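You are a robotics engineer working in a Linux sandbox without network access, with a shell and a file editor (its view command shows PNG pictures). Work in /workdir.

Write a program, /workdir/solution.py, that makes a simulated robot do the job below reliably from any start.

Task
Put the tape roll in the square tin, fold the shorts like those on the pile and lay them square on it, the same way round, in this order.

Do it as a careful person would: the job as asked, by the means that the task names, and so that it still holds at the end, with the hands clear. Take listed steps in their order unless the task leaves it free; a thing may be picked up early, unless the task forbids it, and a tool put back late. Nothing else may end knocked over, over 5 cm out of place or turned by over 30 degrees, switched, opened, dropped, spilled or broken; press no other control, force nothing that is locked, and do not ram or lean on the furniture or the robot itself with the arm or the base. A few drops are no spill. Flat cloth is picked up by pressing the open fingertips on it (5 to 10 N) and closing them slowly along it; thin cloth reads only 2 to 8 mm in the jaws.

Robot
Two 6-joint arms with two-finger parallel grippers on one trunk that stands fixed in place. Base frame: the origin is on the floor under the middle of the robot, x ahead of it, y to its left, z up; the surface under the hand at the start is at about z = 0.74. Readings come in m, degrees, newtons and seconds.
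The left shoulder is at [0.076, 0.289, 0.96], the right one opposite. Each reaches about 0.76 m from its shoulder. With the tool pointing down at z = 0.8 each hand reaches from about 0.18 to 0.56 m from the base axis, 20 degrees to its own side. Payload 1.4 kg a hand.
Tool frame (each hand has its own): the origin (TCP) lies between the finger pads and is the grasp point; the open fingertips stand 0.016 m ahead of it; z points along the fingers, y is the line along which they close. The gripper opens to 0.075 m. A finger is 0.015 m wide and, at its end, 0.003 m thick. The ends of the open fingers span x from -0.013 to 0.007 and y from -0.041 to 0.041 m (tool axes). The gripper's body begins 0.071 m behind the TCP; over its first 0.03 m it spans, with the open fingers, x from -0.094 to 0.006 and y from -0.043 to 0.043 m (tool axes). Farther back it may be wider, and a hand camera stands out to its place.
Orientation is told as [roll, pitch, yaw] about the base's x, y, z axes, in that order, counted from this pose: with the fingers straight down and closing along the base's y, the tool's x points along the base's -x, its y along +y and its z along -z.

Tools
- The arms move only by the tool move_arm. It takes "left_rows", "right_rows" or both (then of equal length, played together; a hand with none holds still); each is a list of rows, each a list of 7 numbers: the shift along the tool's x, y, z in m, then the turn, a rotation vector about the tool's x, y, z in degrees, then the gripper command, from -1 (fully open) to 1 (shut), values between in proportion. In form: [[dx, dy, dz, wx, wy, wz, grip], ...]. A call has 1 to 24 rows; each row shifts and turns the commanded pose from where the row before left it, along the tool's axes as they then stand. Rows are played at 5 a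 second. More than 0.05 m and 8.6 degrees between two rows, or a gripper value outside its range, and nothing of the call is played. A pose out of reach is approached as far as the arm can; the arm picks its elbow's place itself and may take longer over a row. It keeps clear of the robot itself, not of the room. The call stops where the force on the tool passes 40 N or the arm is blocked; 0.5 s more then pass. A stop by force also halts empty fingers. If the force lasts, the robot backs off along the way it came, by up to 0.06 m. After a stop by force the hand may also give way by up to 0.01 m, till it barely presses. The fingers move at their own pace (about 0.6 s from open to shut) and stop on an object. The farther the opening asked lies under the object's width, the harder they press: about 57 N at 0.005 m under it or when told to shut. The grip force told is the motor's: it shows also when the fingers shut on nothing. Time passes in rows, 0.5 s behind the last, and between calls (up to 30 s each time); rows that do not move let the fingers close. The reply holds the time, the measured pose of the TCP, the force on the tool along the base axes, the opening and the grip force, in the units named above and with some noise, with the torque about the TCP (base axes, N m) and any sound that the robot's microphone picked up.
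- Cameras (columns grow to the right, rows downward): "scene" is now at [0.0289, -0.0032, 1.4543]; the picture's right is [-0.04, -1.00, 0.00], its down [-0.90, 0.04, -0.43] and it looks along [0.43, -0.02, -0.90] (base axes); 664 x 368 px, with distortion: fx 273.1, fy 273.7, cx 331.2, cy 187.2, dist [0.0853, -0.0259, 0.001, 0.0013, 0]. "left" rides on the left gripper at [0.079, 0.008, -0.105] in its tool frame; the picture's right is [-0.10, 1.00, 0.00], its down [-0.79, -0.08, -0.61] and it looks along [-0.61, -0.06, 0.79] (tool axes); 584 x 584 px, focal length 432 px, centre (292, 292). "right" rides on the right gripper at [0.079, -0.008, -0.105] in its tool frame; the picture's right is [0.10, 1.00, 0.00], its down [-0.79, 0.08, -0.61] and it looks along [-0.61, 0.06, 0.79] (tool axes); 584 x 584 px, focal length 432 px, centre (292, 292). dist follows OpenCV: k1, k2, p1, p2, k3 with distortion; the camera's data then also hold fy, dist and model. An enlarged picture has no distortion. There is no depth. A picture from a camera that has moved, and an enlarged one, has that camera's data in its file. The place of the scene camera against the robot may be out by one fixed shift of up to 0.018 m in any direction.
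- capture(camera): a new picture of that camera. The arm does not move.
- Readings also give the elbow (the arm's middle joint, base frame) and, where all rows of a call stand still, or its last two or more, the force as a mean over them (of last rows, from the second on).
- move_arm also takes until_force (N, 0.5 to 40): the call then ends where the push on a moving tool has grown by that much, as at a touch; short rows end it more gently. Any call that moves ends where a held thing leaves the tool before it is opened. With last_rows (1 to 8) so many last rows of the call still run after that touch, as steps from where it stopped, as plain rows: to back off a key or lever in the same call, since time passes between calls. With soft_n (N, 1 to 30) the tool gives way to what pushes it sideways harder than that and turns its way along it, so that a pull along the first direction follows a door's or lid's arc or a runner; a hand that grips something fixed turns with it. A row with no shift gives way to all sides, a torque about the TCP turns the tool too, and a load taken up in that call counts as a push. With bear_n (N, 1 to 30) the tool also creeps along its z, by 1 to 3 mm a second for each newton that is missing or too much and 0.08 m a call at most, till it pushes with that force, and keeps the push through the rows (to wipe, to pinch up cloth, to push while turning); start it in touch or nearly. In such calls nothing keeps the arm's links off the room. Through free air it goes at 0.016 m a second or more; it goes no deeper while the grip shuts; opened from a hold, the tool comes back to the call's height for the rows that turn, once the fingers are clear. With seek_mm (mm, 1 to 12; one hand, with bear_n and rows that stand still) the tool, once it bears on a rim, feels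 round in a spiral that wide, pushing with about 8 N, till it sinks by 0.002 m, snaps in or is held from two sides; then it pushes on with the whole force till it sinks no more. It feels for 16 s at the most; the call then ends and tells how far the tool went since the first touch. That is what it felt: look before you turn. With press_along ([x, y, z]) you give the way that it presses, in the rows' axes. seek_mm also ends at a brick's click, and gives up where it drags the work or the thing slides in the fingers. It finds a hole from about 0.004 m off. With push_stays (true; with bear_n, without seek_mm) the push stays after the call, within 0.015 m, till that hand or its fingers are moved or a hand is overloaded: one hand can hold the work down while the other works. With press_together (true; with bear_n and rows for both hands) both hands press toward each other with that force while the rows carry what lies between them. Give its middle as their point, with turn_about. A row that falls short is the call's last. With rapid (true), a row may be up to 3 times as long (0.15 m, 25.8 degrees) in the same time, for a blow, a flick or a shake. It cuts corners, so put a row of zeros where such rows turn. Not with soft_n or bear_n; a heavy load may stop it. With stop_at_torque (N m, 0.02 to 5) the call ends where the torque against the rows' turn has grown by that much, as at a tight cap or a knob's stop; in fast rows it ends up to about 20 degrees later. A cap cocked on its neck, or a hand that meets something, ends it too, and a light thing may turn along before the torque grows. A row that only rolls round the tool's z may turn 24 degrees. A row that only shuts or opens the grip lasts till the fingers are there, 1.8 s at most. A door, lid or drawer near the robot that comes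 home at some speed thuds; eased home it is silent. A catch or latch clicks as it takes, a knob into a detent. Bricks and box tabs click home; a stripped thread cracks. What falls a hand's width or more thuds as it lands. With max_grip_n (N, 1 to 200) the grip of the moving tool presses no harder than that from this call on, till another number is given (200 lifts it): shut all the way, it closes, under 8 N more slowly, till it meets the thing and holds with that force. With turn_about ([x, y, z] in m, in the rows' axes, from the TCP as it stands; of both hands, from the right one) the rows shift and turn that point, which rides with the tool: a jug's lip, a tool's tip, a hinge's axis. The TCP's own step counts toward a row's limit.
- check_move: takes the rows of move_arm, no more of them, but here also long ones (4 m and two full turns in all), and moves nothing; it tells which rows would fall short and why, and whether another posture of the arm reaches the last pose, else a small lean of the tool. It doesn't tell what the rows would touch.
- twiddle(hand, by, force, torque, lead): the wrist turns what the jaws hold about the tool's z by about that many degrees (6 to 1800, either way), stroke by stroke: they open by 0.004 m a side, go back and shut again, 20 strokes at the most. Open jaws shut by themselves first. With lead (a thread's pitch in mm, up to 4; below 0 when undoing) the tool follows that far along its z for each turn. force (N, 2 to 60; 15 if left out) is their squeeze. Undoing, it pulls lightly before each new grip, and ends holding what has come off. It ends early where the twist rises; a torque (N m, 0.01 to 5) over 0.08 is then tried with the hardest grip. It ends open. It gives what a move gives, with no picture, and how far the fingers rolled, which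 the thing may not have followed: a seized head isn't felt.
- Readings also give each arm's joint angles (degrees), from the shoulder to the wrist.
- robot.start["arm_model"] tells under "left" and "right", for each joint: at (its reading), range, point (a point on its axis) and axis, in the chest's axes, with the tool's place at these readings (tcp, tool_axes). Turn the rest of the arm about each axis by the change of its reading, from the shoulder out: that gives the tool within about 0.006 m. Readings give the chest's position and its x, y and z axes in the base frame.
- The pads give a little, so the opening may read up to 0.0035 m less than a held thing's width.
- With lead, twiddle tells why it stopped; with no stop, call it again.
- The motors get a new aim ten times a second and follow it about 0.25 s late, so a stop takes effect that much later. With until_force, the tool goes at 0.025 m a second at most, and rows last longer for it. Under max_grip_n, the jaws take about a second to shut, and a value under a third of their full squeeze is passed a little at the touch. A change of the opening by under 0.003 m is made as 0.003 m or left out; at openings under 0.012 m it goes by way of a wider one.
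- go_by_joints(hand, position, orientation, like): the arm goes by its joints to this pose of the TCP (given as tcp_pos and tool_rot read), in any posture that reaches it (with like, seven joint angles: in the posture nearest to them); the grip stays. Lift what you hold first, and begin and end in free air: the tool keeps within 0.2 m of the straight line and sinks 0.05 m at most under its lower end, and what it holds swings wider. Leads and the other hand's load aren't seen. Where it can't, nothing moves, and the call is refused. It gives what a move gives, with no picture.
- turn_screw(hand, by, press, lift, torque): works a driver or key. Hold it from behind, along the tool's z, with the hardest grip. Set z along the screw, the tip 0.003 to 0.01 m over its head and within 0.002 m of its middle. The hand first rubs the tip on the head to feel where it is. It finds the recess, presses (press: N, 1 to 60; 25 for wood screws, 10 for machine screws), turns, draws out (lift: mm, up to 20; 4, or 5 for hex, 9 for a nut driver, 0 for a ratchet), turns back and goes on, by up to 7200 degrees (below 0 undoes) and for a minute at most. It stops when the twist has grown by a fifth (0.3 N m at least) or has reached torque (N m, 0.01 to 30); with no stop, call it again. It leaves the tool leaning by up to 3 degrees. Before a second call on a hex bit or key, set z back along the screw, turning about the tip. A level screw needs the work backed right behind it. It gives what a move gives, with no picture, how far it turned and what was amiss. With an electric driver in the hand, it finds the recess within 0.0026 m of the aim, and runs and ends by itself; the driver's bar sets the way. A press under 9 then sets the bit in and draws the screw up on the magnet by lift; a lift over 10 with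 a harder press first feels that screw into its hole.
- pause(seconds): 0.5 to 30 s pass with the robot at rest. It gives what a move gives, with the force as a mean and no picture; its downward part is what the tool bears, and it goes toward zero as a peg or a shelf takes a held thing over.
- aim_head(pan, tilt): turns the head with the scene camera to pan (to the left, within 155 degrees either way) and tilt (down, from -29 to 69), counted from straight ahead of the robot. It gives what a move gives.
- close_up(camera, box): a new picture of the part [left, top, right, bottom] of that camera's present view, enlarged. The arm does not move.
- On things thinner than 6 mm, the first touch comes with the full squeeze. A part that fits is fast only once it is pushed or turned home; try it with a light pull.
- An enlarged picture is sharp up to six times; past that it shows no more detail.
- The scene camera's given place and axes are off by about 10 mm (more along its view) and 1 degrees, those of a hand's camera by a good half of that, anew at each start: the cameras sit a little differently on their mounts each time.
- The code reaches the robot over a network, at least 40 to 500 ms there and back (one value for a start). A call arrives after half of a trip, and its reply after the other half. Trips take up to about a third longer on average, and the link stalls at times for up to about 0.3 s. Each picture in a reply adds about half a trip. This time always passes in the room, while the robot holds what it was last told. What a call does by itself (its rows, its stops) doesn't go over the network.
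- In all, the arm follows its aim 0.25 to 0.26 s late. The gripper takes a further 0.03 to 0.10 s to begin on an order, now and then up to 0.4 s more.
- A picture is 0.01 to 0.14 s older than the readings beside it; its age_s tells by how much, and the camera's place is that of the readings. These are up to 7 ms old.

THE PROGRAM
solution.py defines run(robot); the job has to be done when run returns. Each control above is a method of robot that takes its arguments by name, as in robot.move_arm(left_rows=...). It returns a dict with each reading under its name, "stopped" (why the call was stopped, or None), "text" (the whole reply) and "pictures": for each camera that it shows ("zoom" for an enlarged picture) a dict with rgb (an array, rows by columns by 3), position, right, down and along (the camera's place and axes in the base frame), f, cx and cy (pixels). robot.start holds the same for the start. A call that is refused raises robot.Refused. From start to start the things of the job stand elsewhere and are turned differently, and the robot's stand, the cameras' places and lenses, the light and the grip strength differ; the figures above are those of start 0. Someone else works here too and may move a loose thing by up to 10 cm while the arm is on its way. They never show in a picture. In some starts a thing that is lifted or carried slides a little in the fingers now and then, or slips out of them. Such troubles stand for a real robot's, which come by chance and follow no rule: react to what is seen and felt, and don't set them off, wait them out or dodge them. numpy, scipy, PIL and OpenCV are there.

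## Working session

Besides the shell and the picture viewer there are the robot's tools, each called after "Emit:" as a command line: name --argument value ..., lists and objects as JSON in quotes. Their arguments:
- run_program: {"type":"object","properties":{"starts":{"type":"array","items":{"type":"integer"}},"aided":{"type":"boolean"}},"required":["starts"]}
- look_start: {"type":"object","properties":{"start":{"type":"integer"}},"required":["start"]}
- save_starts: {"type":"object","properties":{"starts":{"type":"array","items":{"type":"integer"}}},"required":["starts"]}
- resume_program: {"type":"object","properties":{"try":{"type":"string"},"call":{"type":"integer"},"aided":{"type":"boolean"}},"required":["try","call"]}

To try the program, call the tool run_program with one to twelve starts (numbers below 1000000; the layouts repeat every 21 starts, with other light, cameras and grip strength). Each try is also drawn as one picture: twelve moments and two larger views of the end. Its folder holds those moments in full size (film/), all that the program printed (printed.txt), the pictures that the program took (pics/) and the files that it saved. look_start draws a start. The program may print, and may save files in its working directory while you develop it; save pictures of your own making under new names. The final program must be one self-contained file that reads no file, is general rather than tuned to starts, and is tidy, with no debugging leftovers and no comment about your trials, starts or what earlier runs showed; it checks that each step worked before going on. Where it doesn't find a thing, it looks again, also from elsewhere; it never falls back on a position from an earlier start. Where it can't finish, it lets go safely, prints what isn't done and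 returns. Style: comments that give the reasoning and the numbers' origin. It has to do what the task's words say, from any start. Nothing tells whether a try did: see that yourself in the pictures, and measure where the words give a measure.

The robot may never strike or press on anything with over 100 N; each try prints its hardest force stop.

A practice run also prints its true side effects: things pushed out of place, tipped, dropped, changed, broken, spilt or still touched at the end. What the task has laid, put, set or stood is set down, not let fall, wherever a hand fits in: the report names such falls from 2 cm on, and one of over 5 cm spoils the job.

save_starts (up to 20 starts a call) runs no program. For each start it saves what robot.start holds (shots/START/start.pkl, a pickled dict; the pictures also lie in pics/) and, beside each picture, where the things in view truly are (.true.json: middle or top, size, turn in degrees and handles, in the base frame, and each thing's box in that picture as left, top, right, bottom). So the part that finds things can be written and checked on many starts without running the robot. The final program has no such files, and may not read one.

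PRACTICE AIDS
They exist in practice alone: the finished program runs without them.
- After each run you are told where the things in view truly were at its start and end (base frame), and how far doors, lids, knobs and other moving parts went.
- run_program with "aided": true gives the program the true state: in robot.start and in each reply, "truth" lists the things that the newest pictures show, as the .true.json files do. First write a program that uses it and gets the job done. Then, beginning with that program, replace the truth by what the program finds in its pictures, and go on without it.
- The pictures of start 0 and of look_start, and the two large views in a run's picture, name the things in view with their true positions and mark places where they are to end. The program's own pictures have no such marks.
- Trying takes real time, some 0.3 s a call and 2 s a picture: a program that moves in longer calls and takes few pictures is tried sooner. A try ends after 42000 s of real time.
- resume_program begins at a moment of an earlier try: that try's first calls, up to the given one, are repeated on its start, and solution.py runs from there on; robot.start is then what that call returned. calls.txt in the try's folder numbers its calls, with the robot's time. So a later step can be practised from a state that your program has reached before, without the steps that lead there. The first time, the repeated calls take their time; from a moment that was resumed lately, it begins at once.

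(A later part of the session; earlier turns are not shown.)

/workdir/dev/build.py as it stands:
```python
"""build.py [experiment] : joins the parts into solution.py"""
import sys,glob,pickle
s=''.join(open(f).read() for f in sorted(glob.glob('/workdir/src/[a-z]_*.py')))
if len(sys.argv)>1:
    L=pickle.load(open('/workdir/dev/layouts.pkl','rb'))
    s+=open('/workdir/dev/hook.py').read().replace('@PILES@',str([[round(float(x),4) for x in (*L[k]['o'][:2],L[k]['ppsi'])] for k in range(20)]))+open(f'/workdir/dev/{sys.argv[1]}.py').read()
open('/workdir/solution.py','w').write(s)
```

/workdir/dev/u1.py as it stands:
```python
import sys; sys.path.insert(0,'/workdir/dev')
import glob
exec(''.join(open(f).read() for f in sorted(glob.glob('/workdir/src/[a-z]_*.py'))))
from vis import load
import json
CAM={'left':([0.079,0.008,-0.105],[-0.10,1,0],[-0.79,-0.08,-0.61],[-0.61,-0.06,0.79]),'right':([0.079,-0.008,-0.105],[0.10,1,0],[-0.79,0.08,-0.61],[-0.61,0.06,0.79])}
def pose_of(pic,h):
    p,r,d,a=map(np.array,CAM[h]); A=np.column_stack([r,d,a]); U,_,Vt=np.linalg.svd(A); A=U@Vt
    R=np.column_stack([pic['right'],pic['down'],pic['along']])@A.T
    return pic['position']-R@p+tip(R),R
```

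```bash
cd /workdir && cat src/c_vision.py; cat dev/e6.py; cat dev/logs.sh; cat dev/var.py
```

```text
# -------------------------------------------------------------------- vision

LENGTH = 0.47  # of the shorts, from the waist edge to the hems
# Their cut: one half of the outline, (along, across) from the middle of the waist edge round to the crotch.
PATTERN = np.array([(0, 0), (0, 0.15), (0.009, 0.195), (-0.038, 0.196), (-0.1, 0.232), (-0.18, 0.264), (-0.25, 0.28),
                    (-0.283, 0.283), (-0.305, 0.298), (-LENGTH, 0.314), (-LENGTH, 0.036), (-0.298, 0.017), (-0.281, 0)])
PLATE = 0.16  # the dark plate that carries the arms juts out this far, 0.11 above the table
CELL = 0.002  # of a top view: a little finer than the scene camera's pixels on the table


def project(pic, points):
    d = np.asarray(points, float) - pic["position"]
    depth = np.maximum(d @ pic["along"], 1e-3)
    x, y = d @ pic["right"] / depth, d @ pic["down"] / depth
    if "dist" in pic:
        k1, k2, p1, p2, k3 = pic["dist"]
        r2 = np.minimum(x * x + y * y, 2.5)  # outside the picture the polynomial would fold back
        s = 1 + k1 * r2 + k2 * r2 ** 2 + k3 * r2 ** 3
        x, y = x * s + 2 * p1 * x * y + p2 * (r2 + 2 * x * x), y * s + p1 * (r2 + 2 * y * y) + 2 * p2 * x * y
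    return np.stack([pic["f"] * x + pic["cx"], pic.get("fy", pic["f"]) * y + pic["cy"]], -1)


def ground(pic, pixels, z):
    """Where the rays through pixels of an undistorted picture meet the height z."""
    x, y = ((pixels - [pic["cx"], pic["cy"]]) / pic["f"]).T
    rays = pic["along"] + np.outer(x, pic["right"]) + np.outer(y, pic["down"])
    return pic["position"] + rays * ((z - pic["position"][2]) / np.minimum(rays[:, 2], -1e-3))[:, None]


def on_table(pic):
    """The place on the table for each pixel."""
    shape = pic["rgb"].shape
    return ground(pic, np.indices(shape[:2])[::-1].reshape(2, -1).T, TABLE).reshape(shape)


def camera_axes(pic):
    return np.array([pic["right"], pic["down"], pic["along"]])


def moved(pic, shift, turn=(0, 0, 0), about=(0, 0, 0)):
    """The picture with its camera shifted, and turned (in radians) about a point."""
    Q = Rotation.from_rotvec(turn).as_matrix()
    return {**pic, "position": about + Q @ (np.asarray(pic["position"]) - about) + shift,
            **{k: Q @ pic[k] for k in ("right", "down", "along")}}


def channels(rgb):
    return np.moveaxis(cv2.GaussianBlur(np.asarray(rgb, np.float32), (0, 0), 0.8), -1, 0)


def blue(rgb):
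    """Cloth. The colour tests are ratios, for any light, with a floor against grain."""
    r, g, b = channels(rgb)
    return np.uint8(b - np.maximum(r, g) > 7 + 0.11 * b)


def red(rgb):
    r, g, b = channels(rgb)
    return np.uint8(r - np.maximum(g, b) > 8 + 0.3 * r)


def square(size):
    return np.ones((size, size), np.uint8)


class TopView:
    """A picture redrawn from above, as if all in it lay at the height z."""

    def __init__(self, pic, z, low=(0.05, -0.7), high=(1.05, 0.8)):
        self.pic, self.low = pic, np.array(low[:2])
        X, Y = np.meshgrid(np.arange(low[0], high[0], CELL), np.arange(low[1], high[1], CELL))
        pixels = np.float32(project(pic, np.stack([X, Y, np.full_like(X, z)], -1)))
        self.seen = cv2.remap(pic.get("free", np.ones(pic["rgb"].shape[:2], np.uint8)), pixels, None, cv2.INTER_NEAREST)
        self.rgb = cv2.remap(np.float32(pic["rgb"]), pixels, None, cv2.INTER_LINEAR)

    def cell(self, points):
        return (np.asarray(points)[..., :2] - self.low) / CELL

    def place(self, cells):
        xy = self.low + np.asarray(cells, float) * CELL
        return np.concatenate([xy, np.zeros_like(xy[..., :1])], -1)


def find_tape(pic, **region):
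    """The middle of the red ring, 0.05 across and 0.019 high, or None."""
    view = TopView(pic, TABLE + 0.01, **region)
    rings = cv2.findContours(red(view.rgb), cv2.RETR_EXTERNAL, cv2.CHAIN_APPROX_NONE)[0]
    found = []
    for ring in rings:
        m = cv2.moments(cv2.convexHull(ring))
        area = m["m00"] * CELL ** 2  # 0.002 from above, more with its side in view
        if 0.0012 < area < 0.0045 and cv2.minEnclosingCircle(ring)[1] * CELL < 0.045:
            found.append((abs(area - 0.0025), view.place([m["m10"] / m["m00"], m["m01"] / m["m00"]])))
    return min(found, key=lambda f: f[0])[1] if found else None


def find_tin(pic, least, **region):
    """The middle and heading of the tin, or None.

    Its colour is much like the table's, so it is found by its rim: four edges
    in a square of 0.108, 0.03 up, round a plain floor. Four clear edges score 1.
    """
    view = TopView(pic, TABLE + 0.03, **region)
    usable = cv2.erode(view.seen & ~(blue(view.rgb) | red(view.rgb)), square(7))
    gy, gx = np.gradient(np.log(channels(view.rgb)[0] + 15) / 0.05)
    X, Y = np.meshgrid(*[np.arange(-40, 41) * CELL] * 2)

    def mean(contrast, where):
        return cv2.filter2D(np.float32(np.tanh(np.maximum(contrast, 0)) * usable), -1,
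                            np.float32(where / where.sum()), borderType=cv2.BORDER_CONSTANT).clip(0)

    clutter = mean(np.hypot(gx, gy), np.hypot(X, Y) < 0.03)
    best = None
    for heading in range(-45, 45, 5):
        sides = [mean(abs(c * gx + s * gy) - abs(c * gy - s * gx),
                      (abs(c * X + s * Y - 0.054) < 0.0026) & (abs(c * Y - s * X) < 0.046))
                 for c, s, _ in (axes(heading + a)[0] for a in (0, 90, 180, 270))]
        _, score, _, cell = cv2.minMaxLoc(np.mean(np.sqrt(sides), axis=0) ** 2 - 0.5 * clutter)
        if score > least:
            least, best = score, (view.place(cell), heading)
    return best


class Cloth:
    """A patch of cloth in a scene picture, taken as an upright slab between two heights."""

    def __init__(self, view, contour, levels):
        self.view, self.levels = view, levels
        self.outline = view.place(contour[:, 0])
        self.area = cv2.contourArea(contour) * CELL ** 2
        self.mask = mask = cv2.drawContours(np.zeros_like(view.seen), [contour], 0, 1, -1)
        outside, inside = (cv2.distanceTransform(m, cv2.DIST_L2, cv2.DIST_MASK_PRECISE) for m in (1 - mask, mask))
        self.field = cv2.GaussianBlur(outside - inside, (0, 0), 1.0) * CELL

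    def distance(self, points):
        """How far the points lie outside the outline; below 0 inside."""
        cells = self.view.cell(points)[:, ::-1]
        within = np.clip(cells, 0, np.array(self.field.shape) - 1)
        return map_coordinates(self.field, within.T, order=1) + norm(cells - within) * CELL


def cloths(pic, low, high):
    """The garments that a scene picture shows whole, for edges this far above the table."""
    views = [TopView(pic, TABLE + z) for z in (low, high)]
    mask = cv2.morphologyEx(blue(views[0].rgb) & blue(views[1].rgb), cv2.MORPH_OPEN, square(3))
    found = [Cloth(views[0], c, (TABLE + low, TABLE + high))
             for c in cv2.findContours(mask, cv2.RETR_EXTERNAL, cv2.CHAIN_APPROX_NONE)[0]
             if cv2.contourArea(c) * CELL ** 2 > 0.04]  # folded shorts cover 0.07 square metres
    return [c for c in found if views[0].seen[cv2.dilate(c.mask, square(5)) > 0].all()]


def edge(outline, out, start, end):
    """A point on the outline's side that faces `out`, between two fractions of its breadth, and its normal."""
    along = outline @ np.cross(Z, out)
    cuts = along.min() + np.ptp(along) * np.linspace(start, end, 16)
    strips = (outline[(along >= a) & (along <= b)] for a, b in zip(cuts, cuts[1:]))
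    points = np.array([strip[np.argmax(strip @ out)] for strip in strips if len(strip)])
    dx, dy, x, y = cv2.fitLine(np.float32(points[:, :2] * 1000), cv2.DIST_HUBER, 0, 0.01, 0.001)[:, 0]
    normal = np.array([dy, -dx, 0], float)
    return np.array([x, y, 0]) / 1000, normal * np.sign(normal @ out)


class Frame:
    """Level axes that lie with a garment: u toward the waistband, v to the left."""

    def __init__(self, cloth, origin, heading):
        self.cloth, self.origin, self.heading = cloth, origin, heading
        self.u, self.v = axes(heading)

    def point(self, u, v, z=TABLE):
        return at(self.origin + u * self.u + v * self.v, z)

    def coordinates(self, points):
        return (points - self.origin) @ self.u, (points - self.origin) @ self.v


def pile_frame(cloth):
    """From the pile's near left corner, where its two folds meet.

    The heading comes from the left and far sides: the near one also shows the lower pair.
    """
    outline = cloth.outline
    u, v = axes(min(range(-44, 45), key=lambda a: np.prod(np.ptp(outline @ np.transpose(axes(a)), axis=0))))
    near, (left, to_left), (_, ahead) = edge(outline, -u, 0.1, 0.8)[0], edge(outline, v, 0.15, 0.85), edge(outline, u, 0.5, 0.92)
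    heading = (heading_of(to_left) - 90 + heading_of(ahead)) / 2
    u, v = axes(heading)
    return Frame(cloth, (near @ u) * u + (left @ v) * v, heading)


def fit_pattern(cloth):
    """The spread-out shorts' frame, and the rise and turn of the scene camera that give them their true cut.

    Uncorrected, that camera's errors stretch or shrink lengths on the table by some per cent.
    """
    camera = cloth.view.pic["position"]
    rays = cloth.outline[::8] + cloth.levels[0] * Z - camera
    corners, sides = PATTERN[:-1], np.diff(PATTERN, axis=0)

    def mismatch(x):
        turned = Rotation.from_rotvec(at(x[4:], 0)).apply(rays)
        points = camera + turned * (rays[:, 2:] - x[3]) / turned[:, 2:]
        along, across = Frame(cloth, at(x, 0), x[2]).coordinates(points)
        offsets = np.c_[along, abs(across)][:, None] - corners
        feet = np.clip((offsets * sides).sum(-1) / norm(sides) ** 2, 0, 1)[..., None] * sides
        return np.r_[norm(offsets - feet).min(axis=1), 0.1 * x[3:]]

    waist, ahead = edge(cloth.outline, axes(0)[0], 0.38, 0.62)
    x = [*waist[:2], heading_of(ahead), 0, 0, 0]
    for stray in (0.01, 0.002):  # hidden or rumpled parts lie farther off, and count little
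        x = least_squares(mismatch, x, x_scale=[1, 1, 100, 1, 1, 1], loss="cauchy", f_scale=stray).x
    return Frame(cloth, at(x, 0), x[2]), x[3], at(x[4:], 0)


def with_hems(cloth, shorts):
    """The shorts' patch, with the legs continued to their full length where the robot's dark plate hides them."""
    view = cloth.view
    bright = channels(view.rgb).min(axis=0)
    hidden = np.uint8(bright < 0.5 * np.median(bright[cv2.dilate(cloth.mask, square(21)) > cloth.mask]))
    hidden = cv2.dilate(cv2.morphologyEx(hidden & ~blue(view.rgb), cv2.MORPH_OPEN, square(11)), square(9))
    rows, columns = np.indices(hidden.shape)
    u, v = shorts.coordinates(view.place(np.stack([columns, rows], -1)))
    mask = cloth.mask.copy()
    strips = np.round(v / CELL)
    legs = np.unique(strips[(mask > 0) & (cv2.dilate(hidden, square(7)) > 0)])
    mask[(hidden > 0) & np.isin(strips, legs) & (u > -LENGTH) & (u < -LENGTH / 2)] = 1
    return Cloth(view, max(cv2.findContours(mask, cv2.RETR_EXTERNAL, cv2.CHAIN_APPROX_NONE)[0], key=len), cloth.levels)


def mount_error(pic, point, R):
    """How far a hand's camera sits from its given place (tool axes), or None.

    It is the shift that puts the open fingertips where they show against cloth.
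    """
    tips = np.array([point - tip(R) + R @ [0.007, y, 0.016] for y in (-0.039, 0.039)])
    bright = channels(pic["rgb"]).max(axis=0)
    cloth = cv2.medianBlur(blue(pic["rgb"]), 5)
    if not cloth.any():
        return None
    dark = cv2.morphologyEx(np.uint8(bright < np.median(bright[cloth > 0])) & ~cloth, cv2.MORPH_OPEN, square(7))
    seen = []
    for corner in project(pic, tips).astype(int) - 80:  # a centimetre of error is about 30 pixels
        _, labels, stats, _ = cv2.connectedComponentsWithStats(dark[corner[1]:corner[1] + 200, corner[0]:corner[0] + 160])
        if len(stats) < 2:
            return None
        rows, columns = np.nonzero(labels == 1 + np.argmax(stats[1:, cv2.CC_STAT_AREA]))
        seen.append(corner + [columns[rows < rows.min() + 4].mean(), rows.min() - 1])
    fit = least_squares(lambda d: (project(moved(pic, R @ d), tips) - seen).ravel(), np.zeros(3), x_scale=0.01)
    return fit.x if abs(fit.fun).max() < 8 else None


def free_view(pic, point, R, opening):
    """The part of a hand's picture that its fingers and its body leave free."""
    def pixels(corners):
        return project(pic, point - tip(R) + np.array(corners) @ R.T).astype(np.int32)

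    free = np.zeros(pic["rgb"].shape[:2], np.uint8)
    free[4:pixels([[0.006, 0, -0.045]])[0, 1], 4:-4] = 1
    finger = np.array([[0.007, 0.037, 0.016], [0.007, 0.042, 0.016], [-0.013, 0.036, 0.016],
                       [-0.05, 0.034, -0.06], [0.007, 0.066, -0.045]]) - [0, (OPEN - opening) / 2, 0]
    for side in (-1, 1):
        hull = cv2.convexHull(pixels(finger * [1, side, 1]))
        cv2.polylines(cv2.fillPoly(free, [hull], 0), [hull], True, 0, 30)
    return free


def cloth_mask(pic):
    """The cloth in a hand's picture, and where it could show."""
    cloth = cv2.medianBlur(blue(pic["rgb"]), 7)
    bright = channels(pic["rgb"]).max(axis=0)
    bright /= np.percentile(bright[cloth > 0], 70) if cloth.any() else 255
    hidden = PLATE + (0.07 if pic["position"][0] < PLATE + 0.04 else -0.04)  # from behind its edge, the plate hides more
    plate = np.uint8((bright < 0.7) & (on_table(pic)[..., 0] < hidden)) & ~cloth
    free = pic["free"] & ~cv2.dilate(cv2.morphologyEx(plate, cv2.MORPH_OPEN, square(17)), square(21))
    # Deep shade on cloth and the gaps between its layers are too dark to show a colour.
    cloth |= (bright < 0.2) & cv2.dilate(cloth, square(61))
    cloth |= cv2.morphologyEx(cloth, cv2.MORPH_CLOSE, square(31)) & (bright < 0.5)
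    patches = cv2.connectedComponents(free & ~cloth)[1]
    cloth |= (np.bincount(patches.ravel(), (bright < 0.5).ravel() - 0.9) > 0)[patches]
    patches = cv2.connectedComponents(cv2.morphologyEx(cloth & free, cv2.MORPH_CLOSE, square(9)))[1]
    large = np.bincount(patches.ravel(), blue(pic["rgb"]).ravel()) > 2000  # not the blue specks about the room
    return np.uint8(large[patches] & (patches > 0)), cv2.erode(free, square(5))


def notch(pic, point):
    """By how many pixels the edge of lifted cloth is drawn in toward the fingertips.

    A ply that the jaws have missed hangs below them with a straight edge.
    """
    column, row = project(pic, point).astype(int)
    patches = cv2.connectedComponents(cv2.morphologyEx(cv2.medianBlur(blue(pic["rgb"]), 7), cv2.MORPH_CLOSE, square(11)))[1]
    held = np.isin(patches, patches[row:row + 40]) & (patches > 0)
    held[row] = True
    top = held.argmax(axis=0)
    return top[column - 35:column + 35].max() - top[[column - 130, column + 130]].mean()


def locate(pic, point, R, garments, likely=(0.02, 0.02, 0.009, 0.045, 0.045, 0.055)):
    """The true pose, among the scene picture's garments, of a hand that reads (point, R), or None.

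    The hand is shifted, and turned about its wrist, where most of its error
    arises, till the cloth's edges in its picture fall on their outlines.
    The likely sizes of shift and turn are in m and radians.
    """
    cloth, free = cloth_mask(pic)
    wrist = point - (HAND + WRIST / 2) * R[:, 2]

    def sample(mask, spacing):
        pixels = np.argwhere(mask)[:, ::-1]
        return pixels[np.unique(pixels // spacing @ [1000, 1], return_index=True)[1]]

    def distance(error, pixels):
        """From the outlines, against the doubt that grows with slant (for the cloth's height) and range."""
        camera = moved(pic, *np.split(error * likely, 2), wrist)
        rays = ground(camera, pixels, TABLE) - camera["position"]
        doubt = 0.001 + 0.003 * norm(rays[:, :2]) / abs(rays[:, 2]) + 0.005 * np.minimum(norm(rays), 0.6)
        return np.min([g.distance(ground(camera, pixels, z)) for g in garments for z in g.levels], axis=0) / doubt

    area, rim = sample(free, 20), sample((cv2.dilate(cloth, square(3)) - cloth) & free, 10)
    if len(rim) < 25:
        return None
    sign = np.where(cloth[area[:, 1], area[:, 0]], 1, -1)

    def refined(error):
        """Neighbours on an edge err alike, so each counts half; the arctangent mutes strays, gently at first."""
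        for reach in (2, 1):
            fit = least_squares(lambda e: np.r_[reach * np.arctan(distance(e, rim) / 2 / reach), e], error, max_nfev=20)
            error = fit.x
        return fit

    # An outline with steps in it nearly fits in several ways, so the best of many guesses are all followed up.
    guesses = sorted(np.random.default_rng(0).normal(size=(400, 6)) * [1.5, 1.5, 1, 1, 1, 1],
                     key=lambda error: np.clip(distance(error, area) * sign, 0, 3).sum() + error @ error)
    fit = min(map(refined, guesses[:12]), key=lambda f: f.cost)
    shift, turn = np.split(fit.x * likely, 2)
    Q = Rotation.from_rotvec(turn).as_matrix()
    fitting = np.mean(abs(distance(fit.x, rim)) < 1.5)
    effect = np.c_[np.eye(3), np.cross(np.eye(3), point - wrist).T] * likely
    unsure = np.sqrt(np.diag(effect @ np.linalg.inv(fit.jac.T @ fit.jac) @ effect.T))  # large along a lone straight edge
    return (wrist + shift + Q @ (point - wrist), Q @ R) if fitting > 0.7 and unsure.max() < 0.009 else None
def pile_of(): return G.pile if G.k is not None else G.seen
def _taken(s, r): G.seen = r[0]; log("  lifted", widths())
wrap(Job, "take_up", _taken)
wrap(Job, "fold_in_half", lambda s, r: G.k is None or report("folded", G.shorts))
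wrap(Job, "swing_down", lambda s, r, swing: log("landed", mm(G.seen.coordinates(swing[-1]["left"][0])), widths()))
def _mid(s, r, pile):
    log("  waist", r and round(r * 1000)); report("mid", pile_of())
wrap(Job, "waist_offset", _mid)
_check = Job.check_stack
def _c(s, pile):
    s.arms.park(); report("end", pile_of()); _check(s, pile)
Job.check_stack = _c
wrap(Job, "resight", lambda s, r, h, pile: log("at", h[0], mm([*pile.coordinates(at(r, 0)), r[2] - PILE_TOP])))
_notch = notch
def notch(*a):
    r = _notch(*a); log("notch", r); G.k is None or report("up", G.shorts); return r
r=$1; shift; for d in $(ls -d runs/${r}_start* | sort -t t -k3 -n); do echo -n "== ${d##*start} "; grep -vE "${1:-locate \(|mount}" $d/log.txt | sed -E 's/stopped in //; s/ hand\): the held thing.*/)/; s/^pile ([0-9]+).*/L\1/; s/ r=\[[^]]*\] F=\[[^]]*\]//g; s/'"'"'//g' | tr -s ' ' | cut -c1-190 | tr '\n' '|' | sed -E 's/\|( ?(landed|laid|end|folded|mid|slid))/\n\1/g'; echo; done
import glob,sys,re
for d in sorted(glob.glob(f'runs/{sys.argv[1]}_start*')):
    log=open(d+'/log.txt').read(); print('==',d[-3:],'L'+log.split()[1],'notch',re.findall(r'notch ([-\d]+)',log))
    def c(m): 
        v={n:(float(x),float(y)) for n,x,y in re.findall(r'(\w+)\(([-\d.]+),([-\d.]+)',m)}
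        return 'H(%.0f/%.0f,%.1f/%.1f) W(%.1f/%.1f, c %.1f)'%(v['HL'][0],v['HR'][0],v['HL'][1],v['HR'][1],v['N'][0],v['WR'][0],(v['N'][1]+v['WR'][1])/2+9.5)
    for b in log.split('variant')[1:]:
        m=re.search(r'\nmid (.*?) top',b); g=lambda p:' '.join(re.findall(p,b)[:1])
        print(' ',b.split('\n')[0],'|',g(r'rapid (.*)'),'|',g(r'waist (.*)'),m and c(m.group(1)))
    m=re.search(r'\nend (.*?) top',log); print('  end',m and c(m.group(1)))
```

```bash
cd /workdir && python dev/build.py e6 && tail -5 solution.py && cp -r src old/src_031 && cat dev/hook.py | head -120
```

```text
Job.check_stack = _c
wrap(Job, "resight", lambda s, r, h, pile: log("at", h[0], mm([*pile.coordinates(at(r, 0)), r[2] - PILE_TOP])))
_notch = notch
def notch(*a):
    r = _notch(*a); log("notch", r); G.k is None or report("up", G.shorts); return r


# ==== development only
import sys, pickle, builtins, time, traceback
LOG = open('log.txt', 'w')
def log(*a): builtins.print(*a, file=LOG, flush=True)
HEMS = [[0.2965, 0.1975], [0.2695, 0.2555], [0.275, 0.2665], [0.214, 0.186], [0.2865, 0.2805], [0.2135, 0.282], [0.2965, 0.16], [0.277, 0.29], [0.246, 0.276], [0.187, 0.174], [0.271, 0.274], [0.255, 0.306], [0.306, 0.226], [0.194, 0.1845], [0.282, 0.234], [0.2935, 0.173], [0.212, 0.1665], [0.243, 0.248], [0.2285, 0.203], [0.2945, 0.293]]
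PILES = @PILES@
def things(r):
    t = r.get("truth", []); return t["things"] if isinstance(t, dict) else t
def mm(v): return "(" + ",".join(f"{1000*x:.0f}" for x in v) + ")"
class G: pass
def setup(robot):
    G.robot = robot; G.k = None
    if not things(robot.start): log("pile ?"); return
    t = [t for t in things(robot.start) if t["name"] == "blue work shorts"][0]; C = np.array(t["own_corners"])
    hem = at((C[0] + C[1]) / 2, 0); G.k = int(np.argmin([norm(hem[:2] - q) for q in HEMS]))
    G.shorts = Frame(None, hem, heading_of((C[2] + C[3]) / 2 - hem)); x, y, a = PILES[G.k]; G.pile = Frame(None, np.array([x, y, 0]), a)
    log("pile", G.k, x, y, a)
def report(tag, frame, zoom=True):
    c = project(G.scene, frame.point(0.2, -0.15))
    r = G.robot.close_up(camera="scene", box=[int(c[0] - 130), max(0, int(c[1] - 90)), int(c[0] + 130), int(c[1] + 100)])
    for t in things(r):
        if t["name"] == "blue work shorts":
            C = np.array(t["own_corners"] + [t["neck"]]); a, b = frame.coordinates(C)
            log(tag, " ".join(f"{n}({x*100:.1f},{y*100:.1f},{(c[2]-TABLE)*100:.1f})" for n, x, y, c in zip(("HL", "HR", "WR", "WL", "N"), a, b, C)), "top", t["top_z"], t["lies_open"], "w", mm([G.job.arms.width(h) * 10 for h in SIDE]))
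def wrap(cls, name, after):
    f = getattr(cls, name)
    def g(self, *a, **k):
        r = f(self, *a, **k); after(self, r, *a, **k); return r
    setattr(cls, name, g)
def _play(self, r, paths, **k):
    if not r: log("  PLAY failed", round(self.reply["time"], 1), self.reply["stopped"], [(k, v) for k, v in self.reply.items() if "reach" in k])
wrap(Arms, "play", _play)
wrap(Job, "sight", lambda s, r, P, *a: log("  sight", *[h[0] + mm(p - P[h][0]) + mm(P[h][1] @ turn_between(P[h][1], R) / 1000) for h, (p, R) in r.items()]))
wrap(Job, "check_cameras", lambda s, r: log("  mount", round(s.scene_error[0] * 1000), np.degrees(s.scene_error[1]).round(1), {h[0]: mm(v) for h, v in s.mount.items()}))
wrap(Job, "pick_tape", lambda s, r, *a: log("  pick", r, mm(s.arms.pose("right")[0]), s.arms.width("right")))
wrap(Job, "place_tape", lambda s, r, *a: log("  place", mm(s.arms.pose("right")[0]), s.arms.width("right"), s.arms.reply["time"]))
wrap(Job, "pinch", lambda s, r, poses, *a: log("  pinch", *[f"{h[0]} w={s.arms.width(h)*1000:.1f} d={mm(r[h][0]-p)} r={np.round(R@turn_between(R,r[h][1])).astype(int)} F={G.press[h]}" for h, (p, R) in poses.items()]))
_locate = locate
def locate(pic, point, R, garments, **k):
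    r = _locate(pic, point, R, garments, **k); log("    re" if k else "    locate", None if r is None else mm(r[0] - point)); return r
class Spy:
    def __init__(s, r): s.r = r; s.t = 0
    def pause(s, **k):
        r = s.r.pause(**k); s.t = r['time'] * (r['time'] > 5); return r
    def __getattr__(s, n): return getattr(s.r, n)
    def move_arm(s, **k):
        r = s.r.move_arm(**k)
        if getattr(s, "t", 0) and k.get("rapid"): log("    rapid", len(k["left_rows"]), round(r["time"] - s.t, 2))
        s.t = 0
        if r["stopped"]: log("    stop", round(r["time"], 1), r["stopped"][:70])
        return r
wrap(Job, "scene_picture", lambda s, r: setattr(G, "scene", r))
wrap(Job, "withdraw", lambda s, r: log("  withdraw", round(s.arms.reply["time"]), *[sys.exc_info()[1]] * (sys.exc_info()[1] is not None)))
_grip = Arms.grip
def _g(s, hands, *a, **k):
    G.press = {h: np.round(np.r_[s.reply[h + "_force"], 100 * np.array(s.reply[h + "_wrist_torque"])]).astype(int) for h in SIDE}
    return _grip(s, hands, *a, **k)
Arms.grip = _g
_init = Job.__init__
def _i(s, robot):
    setup(robot); G.job = s; _init(s, Spy(robot))
Job.__init__ = _i
def widths(): return mm([G.job.arms.width(h) * 10 for h in SIDE])
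```

Emit:
run_program --starts '[177,181,174,180,172,198,204,207,189,190,191,192]' --aided true

```text
start 177: the program ran to its end; ended at 167 s after 90 calls; force stops 0; side effects: none; picture: runs/031_start177/film.png
truly, at the start (base frame, m): tape roll middle [0.24, -0.218, 0.749], turned -35.0 degrees; tin top [0.25, -0.324, 0.744], turned -4.0 degrees; blue work shorts middle [0.425, 0.165, 0.743], its own corners (two of the hem, then the upper outer ends) [[0.2, 0.491, 0.747], [0.174, -0.143, 0.746], [0.658, -0.043, 0.747], [0.673, 0.349, 0.751]], the middle of its top edge [0.666, 0.155, 0.742], 100% lying open; square tin middle [0.25, -0.324, 0.755], turned -4.0 degrees; folded work shorts middle [0.508, -0.341, 0.764], turned -79.0 degrees; folded work shorts middle [0.504, -0.346, 0.748], turned -81.0 degrees
truly, at the end (base frame, m): tape roll middle [0.246, -0.328, 0.753], turned -79.0 degrees; tin top [0.25, -0.324, 0.744], turned -4.0 degrees; blue work shorts middle [0.484, -0.325, 0.781], its own corners (two of the hem, then the upper outer ends) [[0.578, -0.492, 0.773], [0.597, -0.475, 0.781], [0.646, -0.352, 0.775], [0.629, -0.364, 0.787]], the middle of its top edge [0.606, -0.173, 0.794], 32% lying open; square tin middle [0.25, -0.324, 0.755], turned -4.0 degrees

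start 181: the program ran to its end; ended at 161 s after 95 calls; force stops 0; side effects: none; picture: runs/031_start181/film.png
truly, at the start (base frame, m): tape roll middle [0.353, -0.149, 0.749], turned -175.0 degrees; tin top [0.352, -0.365, 0.744], turned -85.0 degrees; blue work shorts middle [0.431, 0.203, 0.743], its own corners (two of the hem, then the upper outer ends) [[0.169, 0.501, 0.747], [0.219, -0.132, 0.746], [0.688, 0.024, 0.747], [0.656, 0.416, 0.751]], the middle of its top edge [0.672, 0.222, 0.742], 100% lying open; square tin middle [0.352, -0.365, 0.755], turned -85.0 degrees; folded work shorts middle [0.61, -0.281, 0.764], turned -69.0 degrees; folded work shorts middle [0.605, -0.285, 0.748], turned -72.0 degrees
truly, at the end (base frame, m): tape roll middle [0.349, -0.373, 0.753], turned 156.0 degrees; tin top [0.353, -0.365, 0.744], turned -86.0 degrees; blue work shorts middle [0.591, -0.265, 0.781], its own corners (two of the hem, then the upper outer ends) [[0.717, -0.398, 0.773], [0.736, -0.379, 0.783], [0.749, -0.245, 0.774], [0.74, -0.275, 0.782]], the middle of its top edge [0.67, -0.095, 0.798], 32% lying open; square tin middle [0.353, -0.365, 0.755], turned -86.0 degrees

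start 174: the program ran to its end; ended at 152 s after 95 calls; force stops 0; side effects: none; picture: runs/031_start174/film.png
truly, at the start (base frame, m): tape roll middle [0.341, -0.273, 0.749], turned 86.0 degrees; tin top [0.435, -0.395, 0.744], turned -88.0 degrees; blue work shorts middle [0.534, 0.17, 0.743], its own corners (two of the hem, then the upper outer ends) [[0.283, 0.477, 0.747], [0.31, -0.157, 0.746], [0.784, -0.018, 0.747], [0.767, 0.375, 0.751]], the middle of its top edge [0.776, 0.18, 0.742], 100% lying open; square tin middle [0.435, -0.395, 0.755], turned -88.0 degrees; folded work shorts middle [0.683, -0.323, 0.764], turned -74.0 degrees; folded work shorts middle [0.68, -0.328, 0.748], turned -77.0 degrees
truly, at the end (base frame, m): tape roll middle [0.44, -0.39, 0.753], turned 66.0 degrees; tin top [0.435, -0.395, 0.744], turned -88.0 degrees; blue work shorts middle [0.657, -0.323, 0.781], its own corners (two of the hem, then the upper outer ends) [[0.723, -0.459, 0.773], [0.749, -0.456, 0.773], [0.838, -0.317, 0.775], [0.816, -0.313, 0.79]], the middle of its top edge [0.76, -0.141, 0.79], 32% lying open; square tin middle [0.435, -0.395, 0.755], turned -88.0 degrees

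start 180: the program ran to its end; ended at 177 s after 115 calls; force stops 0; side effects: none; picture: runs/031_start180/film.png
truly, at the start (base frame, m): tape roll middle [0.346, -0.155, 0.749], turned 104.0 degrees; tin top [0.469, -0.322, 0.744], turned -85.0 degrees; blue work shorts middle [0.543, 0.247, 0.743], its own corners (two of the hem, then the upper outer ends) [[0.278, 0.542, 0.747], [0.334, -0.09, 0.746], [0.801, 0.07, 0.747], [0.766, 0.462, 0.751]], the middle of its top edge [0.784, 0.268, 0.742], 100% lying open; square tin middle [0.469, -0.322, 0.755], turned -85.0 degrees
truly, at the end (base frame, m): tape roll middle [0.468, -0.323, 0.753], turned 36.0 degrees; tin top [0.469, -0.322, 0.744], turned -85.0 degrees; blue work shorts middle [0.68, -0.185, 0.79], its own corners (two of the hem, then the upper outer ends) [[0.681, -0.337, 0.773], [0.712, -0.352, 0.779], [0.77, -0.288, 0.777], [0.804, -0.275, 0.785]], the middle of its top edge [0.838, -0.115, 0.774], 25% lying open
Not done: fold the shorts across and lay them square on the pile. Reason: the shorts won't land stretched out

start 172: the program ran to its end; ended at 139 s after 90 calls; force stops 0; side effects: none; picture: runs/031_start172/film.png
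truly, at the start (base frame, m): tape roll middle [0.391, -0.118, 0.749], turned 75.0 degrees; tin top [0.367, -0.285, 0.744], turned -93.0 degrees; blue work shorts middle [0.524, 0.266, 0.743], its own corners (two of the hem, then the upper outer ends) [[0.306, 0.597, 0.747], [0.267, -0.036, 0.746], [0.753, 0.053, 0.747], [0.777, 0.446, 0.751]], the middle of its top edge [0.766, 0.251, 0.742], 100% lying open; square tin middle [0.367, -0.285, 0.755], turned -93.0 degrees; folded work shorts middle [0.665, -0.221, 0.764], turned -102.0 degrees; folded work shorts middle [0.658, -0.224, 0.748], turned -104.0 degrees
truly, at the end (base frame, m): tape roll middle [0.368, -0.295, 0.753], turned 84.0 degrees; tin top [0.367, -0.285, 0.744], turned -93.0 degrees; blue work shorts middle [0.648, -0.192, 0.782], its own corners (two of the hem, then the upper outer ends) [[0.648, -0.369, 0.774], [0.676, -0.377, 0.774], [0.792, -0.293, 0.775], [0.778, -0.265, 0.795]], the middle of its top edge [0.829, -0.099, 0.783], 32% lying open

start 198: the program ran to its end; ended at 133 s after 91 calls; force stops 0; side effects: none; picture: runs/031_start198/film.png
truly, at the start (base frame, m): tape roll middle [0.24, -0.218, 0.749], turned -35.0 degrees; tin top [0.25, -0.324, 0.744], turned -4.0 degrees; blue work shorts middle [0.425, 0.165, 0.743], its own corners (two of the hem, then the upper outer ends) [[0.2, 0.491, 0.747], [0.174, -0.143, 0.746], [0.658, -0.043, 0.747], [0.673, 0.349, 0.751]], the middle of its top edge [0.666, 0.155, 0.742], 100% lying open; square tin middle [0.25, -0.324, 0.755], turned -4.0 degrees; folded work shorts middle [0.508, -0.341, 0.764], turned -79.0 degrees; folded work shorts middle [0.504, -0.346, 0.748], turned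 -81.0 degrees
truly, at the end (base frame, m): tape roll middle [0.245, -0.326, 0.753], turned -77.0 degrees; tin top [0.25, -0.324, 0.744], turned -4.0 degrees; blue work shorts middle [0.489, -0.325, 0.781], its own corners (two of the hem, then the upper outer ends) [[0.57, -0.483, 0.773], [0.605, -0.477, 0.78], [0.661, -0.35, 0.775], [0.643, -0.347, 0.791]], the middle of its top edge [0.614, -0.16, 0.786], 33% lying open; square tin middle [0.25, -0.324, 0.755], turned -4.0 degrees

start 204: the program ran to its end; ended at 157 s after 90 calls; force stops 0; side effects: none; picture: runs/031_start204/film.png
truly, at the start (base frame, m): tape roll middle [0.337, -0.26, 0.749], turned 36.0 degrees; tin top [0.278, -0.398, 0.744], turned -103.0 degrees; blue work shorts middle [0.525, 0.119, 0.743], its own corners (two of the hem, then the upper outer ends) [[0.366, 0.482, 0.747], [0.221, -0.136, 0.746], [0.715, -0.129, 0.747], [0.804, 0.253, 0.751]], the middle of its top edge [0.761, 0.064, 0.742], 100% lying open; square tin middle [0.278, -0.398, 0.755], turned -103.0 degrees; folded work shorts middle [0.564, -0.389, 0.764], turned -85.0 degrees; folded work shorts middle [0.557, -0.39, 0.748], turned -88.0 degrees
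truly, at the end (base frame, m): tape roll middle [0.281, -0.4, 0.753], turned -26.0 degrees; tin top [0.278, -0.398, 0.744], turned -103.0 degrees; blue work shorts middle [0.552, -0.379, 0.781], its own corners (two of the hem, then the upper outer ends) [[0.605, -0.499, 0.774], [0.646, -0.542, 0.769], [0.717, -0.418, 0.774], [0.702, -0.413, 0.786]], the middle of its top edge [0.69, -0.229, 0.792], 32% lying open; square tin middle [0.278, -0.398, 0.755], turned -103.0 degrees

start 207: the program ran to its end; ended at 154 s after 98 calls; force stops 0; side effects: none; picture: runs/031_start207/film.png
truly, at the start (base frame, m): tape roll middle [0.376, -0.219, 0.749], turned -78.0 degrees; tin top [0.332, -0.359, 0.744], turned -91.0 degrees; blue work shorts middle [0.466, 0.198, 0.743], its own corners (two of the hem, then the upper outer ends) [[0.235, 0.52, 0.747], [0.222, -0.114, 0.746], [0.704, -0.005, 0.747], [0.711, 0.388, 0.751]], the middle of its top edge [0.708, 0.193, 0.742], 100% lying open; square tin middle [0.332, -0.359, 0.755], turned -91.0 degrees; folded work shorts middle [0.629, -0.282, 0.764], turned -83.0 degrees; folded work shorts middle [0.625, -0.29, 0.748], turned -85.0 degrees
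truly, at the end (base frame, m): tape roll middle [0.332, -0.357, 0.753], turned -138.0 degrees; tin top [0.332, -0.359, 0.744], turned -91.0 degrees; blue work shorts middle [0.612, -0.271, 0.781], its own corners (two of the hem, then the upper outer ends) [[0.688, -0.45, 0.762], [0.714, -0.425, 0.777], [0.774, -0.28, 0.774], [0.759, -0.301, 0.783]], the middle of its top edge [0.726, -0.11, 0.796], 33% lying open; square tin middle [0.332, -0.359, 0.755], turned -91.0 degrees

start 189: the program ran to its end; ended at 151 s after 97 calls; force stops 0; side effects: none; picture: runs/031_start189/film.png
truly, at the start (base frame, m): tape roll middle [0.384, -0.188, 0.749], turned -75.0 degrees; tin top [0.383, -0.368, 0.744], turned -93.0 degrees; blue work shorts middle [0.534, 0.186, 0.743], its own corners (two of the hem, then the upper outer ends) [[0.312, 0.514, 0.747], [0.281, -0.119, 0.746], [0.765, -0.025, 0.747], [0.784, 0.368, 0.751]], the middle of its top edge [0.776, 0.174, 0.742], 100% lying open; square tin middle [0.383, -0.368, 0.755], turned -93.0 degrees; folded work shorts middle [0.675, -0.322, 0.764], turned -88.0 degrees; folded work shorts middle [0.669, -0.332, 0.748], turned -90.0 degrees
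truly, at the end (base frame, m): tape roll middle [0.383, -0.366, 0.753], turned -141.0 degrees; tin top [0.383, -0.368, 0.744], turned -93.0 degrees; blue work shorts middle [0.651, -0.31, 0.783], its own corners (two of the hem, then the upper outer ends) [[0.676, -0.464, 0.773], [0.733, -0.491, 0.748], [0.817, -0.338, 0.774], [0.802, -0.316, 0.79]], the middle of its top edge [0.771, -0.144, 0.775], 34% lying open; square tin middle [0.383, -0.368, 0.755], turned -93.0 degrees

start 190: the program ran to its end; ended at 180 s after 98 calls; force stops 0; side effects: none; picture: runs/031_start190/film.png
truly, at the start (base frame, m): tape roll middle [0.308, -0.116, 0.749], turned 5.0 degrees; tin top [0.36, -0.309, 0.744], turned -92.0 degrees; blue work shorts middle [0.507, 0.245, 0.743], its own corners (two of the hem, then the upper outer ends) [[0.283, 0.572, 0.747], [0.256, -0.061, 0.746], [0.74, 0.037, 0.747], [0.756, 0.429, 0.751]], the middle of its top edge [0.749, 0.235, 0.742], 100% lying open; square tin middle [0.36, -0.309, 0.755], turned -92.0 degrees; folded work shorts middle [0.621, -0.229, 0.764], turned -90.0 degrees; folded work shorts middle [0.614, -0.242, 0.748], turned -93.0 degrees
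truly, at the end (base frame, m): tape roll middle [0.359, -0.315, 0.753], turned -5.0 degrees; tin top [0.36, -0.309, 0.744], turned -92.0 degrees; blue work shorts middle [0.608, -0.208, 0.781], its own corners (two of the hem, then the upper outer ends) [[0.672, -0.385, 0.781], [0.706, -0.366, 0.776], [0.758, -0.267, 0.774], [0.739, -0.279, 0.785]], the middle of its top edge [0.756, -0.088, 0.796], 32% lying open; square tin middle [0.36, -0.309, 0.755], turned -92.0 degrees

start 191: the program ran to its end; ended at 138 s after 93 calls; force stops 0; side effects: none; picture: runs/031_start191/film.png
truly, at the start (base frame, m): tape roll middle [0.365, -0.108, 0.749], turned -81.0 degrees; tin top [0.263, -0.305, 0.744], turned -103.0 degrees; blue work shorts middle [0.507, 0.214, 0.743], its own corners (two of the hem, then the upper outer ends) [[0.345, 0.576, 0.747], [0.205, -0.043, 0.746], [0.699, -0.033, 0.747], [0.785, 0.351, 0.751]], the middle of its top edge [0.743, 0.161, 0.742], 100% lying open; square tin middle [0.263, -0.305, 0.755], turned -103.0 degrees; folded work shorts middle [0.55, -0.284, 0.764], turned -90.0 degrees; folded work shorts middle [0.546, -0.289, 0.748], turned -93.0 degrees
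truly, at the end (base frame, m): tape roll middle [0.266, -0.309, 0.753], turned -125.0 degrees; tin top [0.263, -0.305, 0.744], turned -103.0 degrees; blue work shorts middle [0.533, -0.27, 0.781], its own corners (two of the hem, then the upper outer ends) [[0.603, -0.438, 0.773], [0.621, -0.443, 0.791], [0.693, -0.311, 0.775], [0.675, -0.321, 0.787]], the middle of its top edge [0.673, -0.13, 0.795], 32% lying open; front end shield middle [0.24, -0.864, 0.754], turned -103.0 degrees; square tin middle [0.263, -0.305, 0.755], turned -103.0 degrees; blue fan middle [0.375, -0.856, 0.748], turned -103.0 degrees

start 192: the program ran to its end; ended at 134 s after 95 calls; force stops 0; side effects: none; picture: runs/031_start192/film.png
truly, at the start (base frame, m): tape roll middle [0.3, -0.24, 0.749], turned 80.0 degrees; tin top [0.298, -0.38, 0.744], turned -93.0 degrees; blue work shorts middle [0.451, 0.173, 0.743], its own corners (two of the hem, then the upper outer ends) [[0.231, 0.503, 0.747], [0.197, -0.131, 0.746], [0.682, -0.038, 0.747], [0.703, 0.354, 0.751]], the middle of its top edge [0.693, 0.16, 0.742], 100% lying open; square tin middle [0.298, -0.38, 0.755], turned -93.0 degrees; folded work shorts middle [0.597, -0.317, 0.764], turned -87.0 degrees; folded work shorts middle [0.592, -0.326, 0.748], turned -89.0 degrees
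truly, at the end (base frame, m): tape roll middle [0.296, -0.375, 0.753], turned 6.0 degrees; tin top [0.298, -0.379, 0.744], turned -93.0 degrees; blue work shorts middle [0.59, -0.295, 0.781], its own corners (two of the hem, then the upper outer ends) [[0.649, -0.462, 0.773], [0.671, -0.472, 0.778], [0.748, -0.355, 0.772], [0.724, -0.348, 0.793]], the middle of its top edge [0.733, -0.158, 0.784], 32% lying open; square tin middle [0.298, -0.379, 0.755], turned -93.0 degrees
```

```bash
cd /workdir && python dev/var.py 031 && python dev/piles.py 031 -1 4 0.001; cat runs/031_start180/log.txt | grep -v "locate" | cut -c1-200
```

```text
== 172 L4 notch ['59']
  end H(14/17,-30.3/-30.5) W(26.9/27.2, c -0.7)
== 174 L6 notch ['84']
  end H(13/16,-29.0/-29.4) W(25.4/28.2, c 0.6)
== 177 L9 notch ['69']
  end H(17/20,-31.3/-30.0) W(26.2/26.7, c -0.2)
== 180 L12 notch ['92']
  end None
== 181 L13 notch ['81']
  end H(19/22,-29.6/-28.5) W(25.4/27.6, c 1.5)
== 189 L0 notch ['81']
  end H(12/18,-29.0/-31.9) W(23.4/27.1, c 2.2)
== 190 L1 notch ['93']
  end H(18/21,-30.7/-28.8) W(26.6/26.7, c -0.4)
== 191 L2 notch ['101']
  end H(18/20,-30.6/-31.1) W(25.5/27.4, c 0.7)
== 192 L3 notch ['128']
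  end H(18/20,-29.8/-30.9) W(27.5/28.0, c -0.2)
== 198 L9 notch ['104']
  end H(17/20,-30.3/-30.3) W(27.3/28.2, c 0.4)
== 204 L15 notch ['94']
  end H(16/20,-25.9/-30.5) W(26.9/28.1, c 0.3)
== 207 L18 notch ['70']
  end H(16/19,-32.4/-30.3) W(24.8/27.3, c 1.6)
pile 12 0.6499 -0.0488 -15.1032
  mount 3 [ 0.4 -1.   0.6] {'l': '(-6,-3,4)', 'r': '(8,-0,2)'}
  pick True (346,-145,743) 0.0478
  place (472,-326,748) 0.0478 34.9
  withdraw 41
  sight l(1,-3,-5)(1,0,-0)
  sight l(-16,9,-0)(1,1,-1)
  pinch l w=2.1 d=(0,3,4) r=[1 0 0] F=[1 2 1 3 5 6]
folded HL(1.5,-30.6,2.2) HR(0.5,-31.6,0.2) WR(47.5,-19.0,0.6) WL(47.6,-16.4,1.4) N(47.3,0.6,0.7) top 0.768 0.51 w (749,749)
  sight l(6,5,9)(0,-1,1) r(-6,-0,-2)(2,-0,1)
  sight l(-11,13,-11)(-0,-1,0) r(5,1,4)(3,0,-2)
  pinch l w=7.0 d=(6,-3,9) r=[-3  7  1] F=[1 2 1 3 5 6] r w=4.7 d=(3,0,-8) r=[2 9 0] F=[-1  0  2 -1  3  1]
notch 92.0
up HL(4.4,-30.1,2.1) HR(2.7,-30.9,0.6) WR(44.9,-19.7,0.7) WL(44.7,-17.5,1.8) N(44.8,-0.2,1.2) top 0.807 0.44 w (68,47)
  lifted (68,47)
    rapid 4 2.0
landed (75,-21) (65,44)
  waist None
mid HL(7.4,-27.5,3.3) HR(10.9,-28.1,3.8) WR(15.4,-21.2,3.6) WL(18.7,-18.7,4.2) N(19.1,-2.9,3.4) top 0.841 0.18 w (65,44)
    rapid 4 1.6
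landed (75,-21) (62,44)
  waist None
mid HL(11.8,-27.3,3.3) HR(15.2,-27.8,3.6) WR(19.9,-20.8,3.7) WL(23.0,-18.1,4.5) N(22.6,-1.9,3.5) top 0.844 0.21 w (62,44)
    rapid 4 1.7
landed (75,-21) (62,44)
  waist None
mid HL(12.2,-27.5,3.3) HR(15.6,-28.1,3.7) WR(20.2,-21.0,3.7) WL(23.0,-18.5,4.6) N(22.8,-2.3,3.5) top 0.846 0.22 w (62,44)
    rapid 4 1.8
landed (75,-21) (60,44)
  waist None
mid HL(10.5,-27.0,3.3) HR(13.9,-27.7,3.9) WR(17.8,-20.0,3.7) WL(20.8,-17.8,4.5) N(19.9,-1.5,3.4) top 0.842 0.2 w (60,44)
    re (8,-0,0)
at l (65,-26,53)
    re (1,-1,-0)
at r (51,-237,48)
    re (4,2,-0)
at l (40,-24,32)
    re (1,0,-0)
at r (29,-236,33)
  withdraw 177 the shorts won't land stretched out
```

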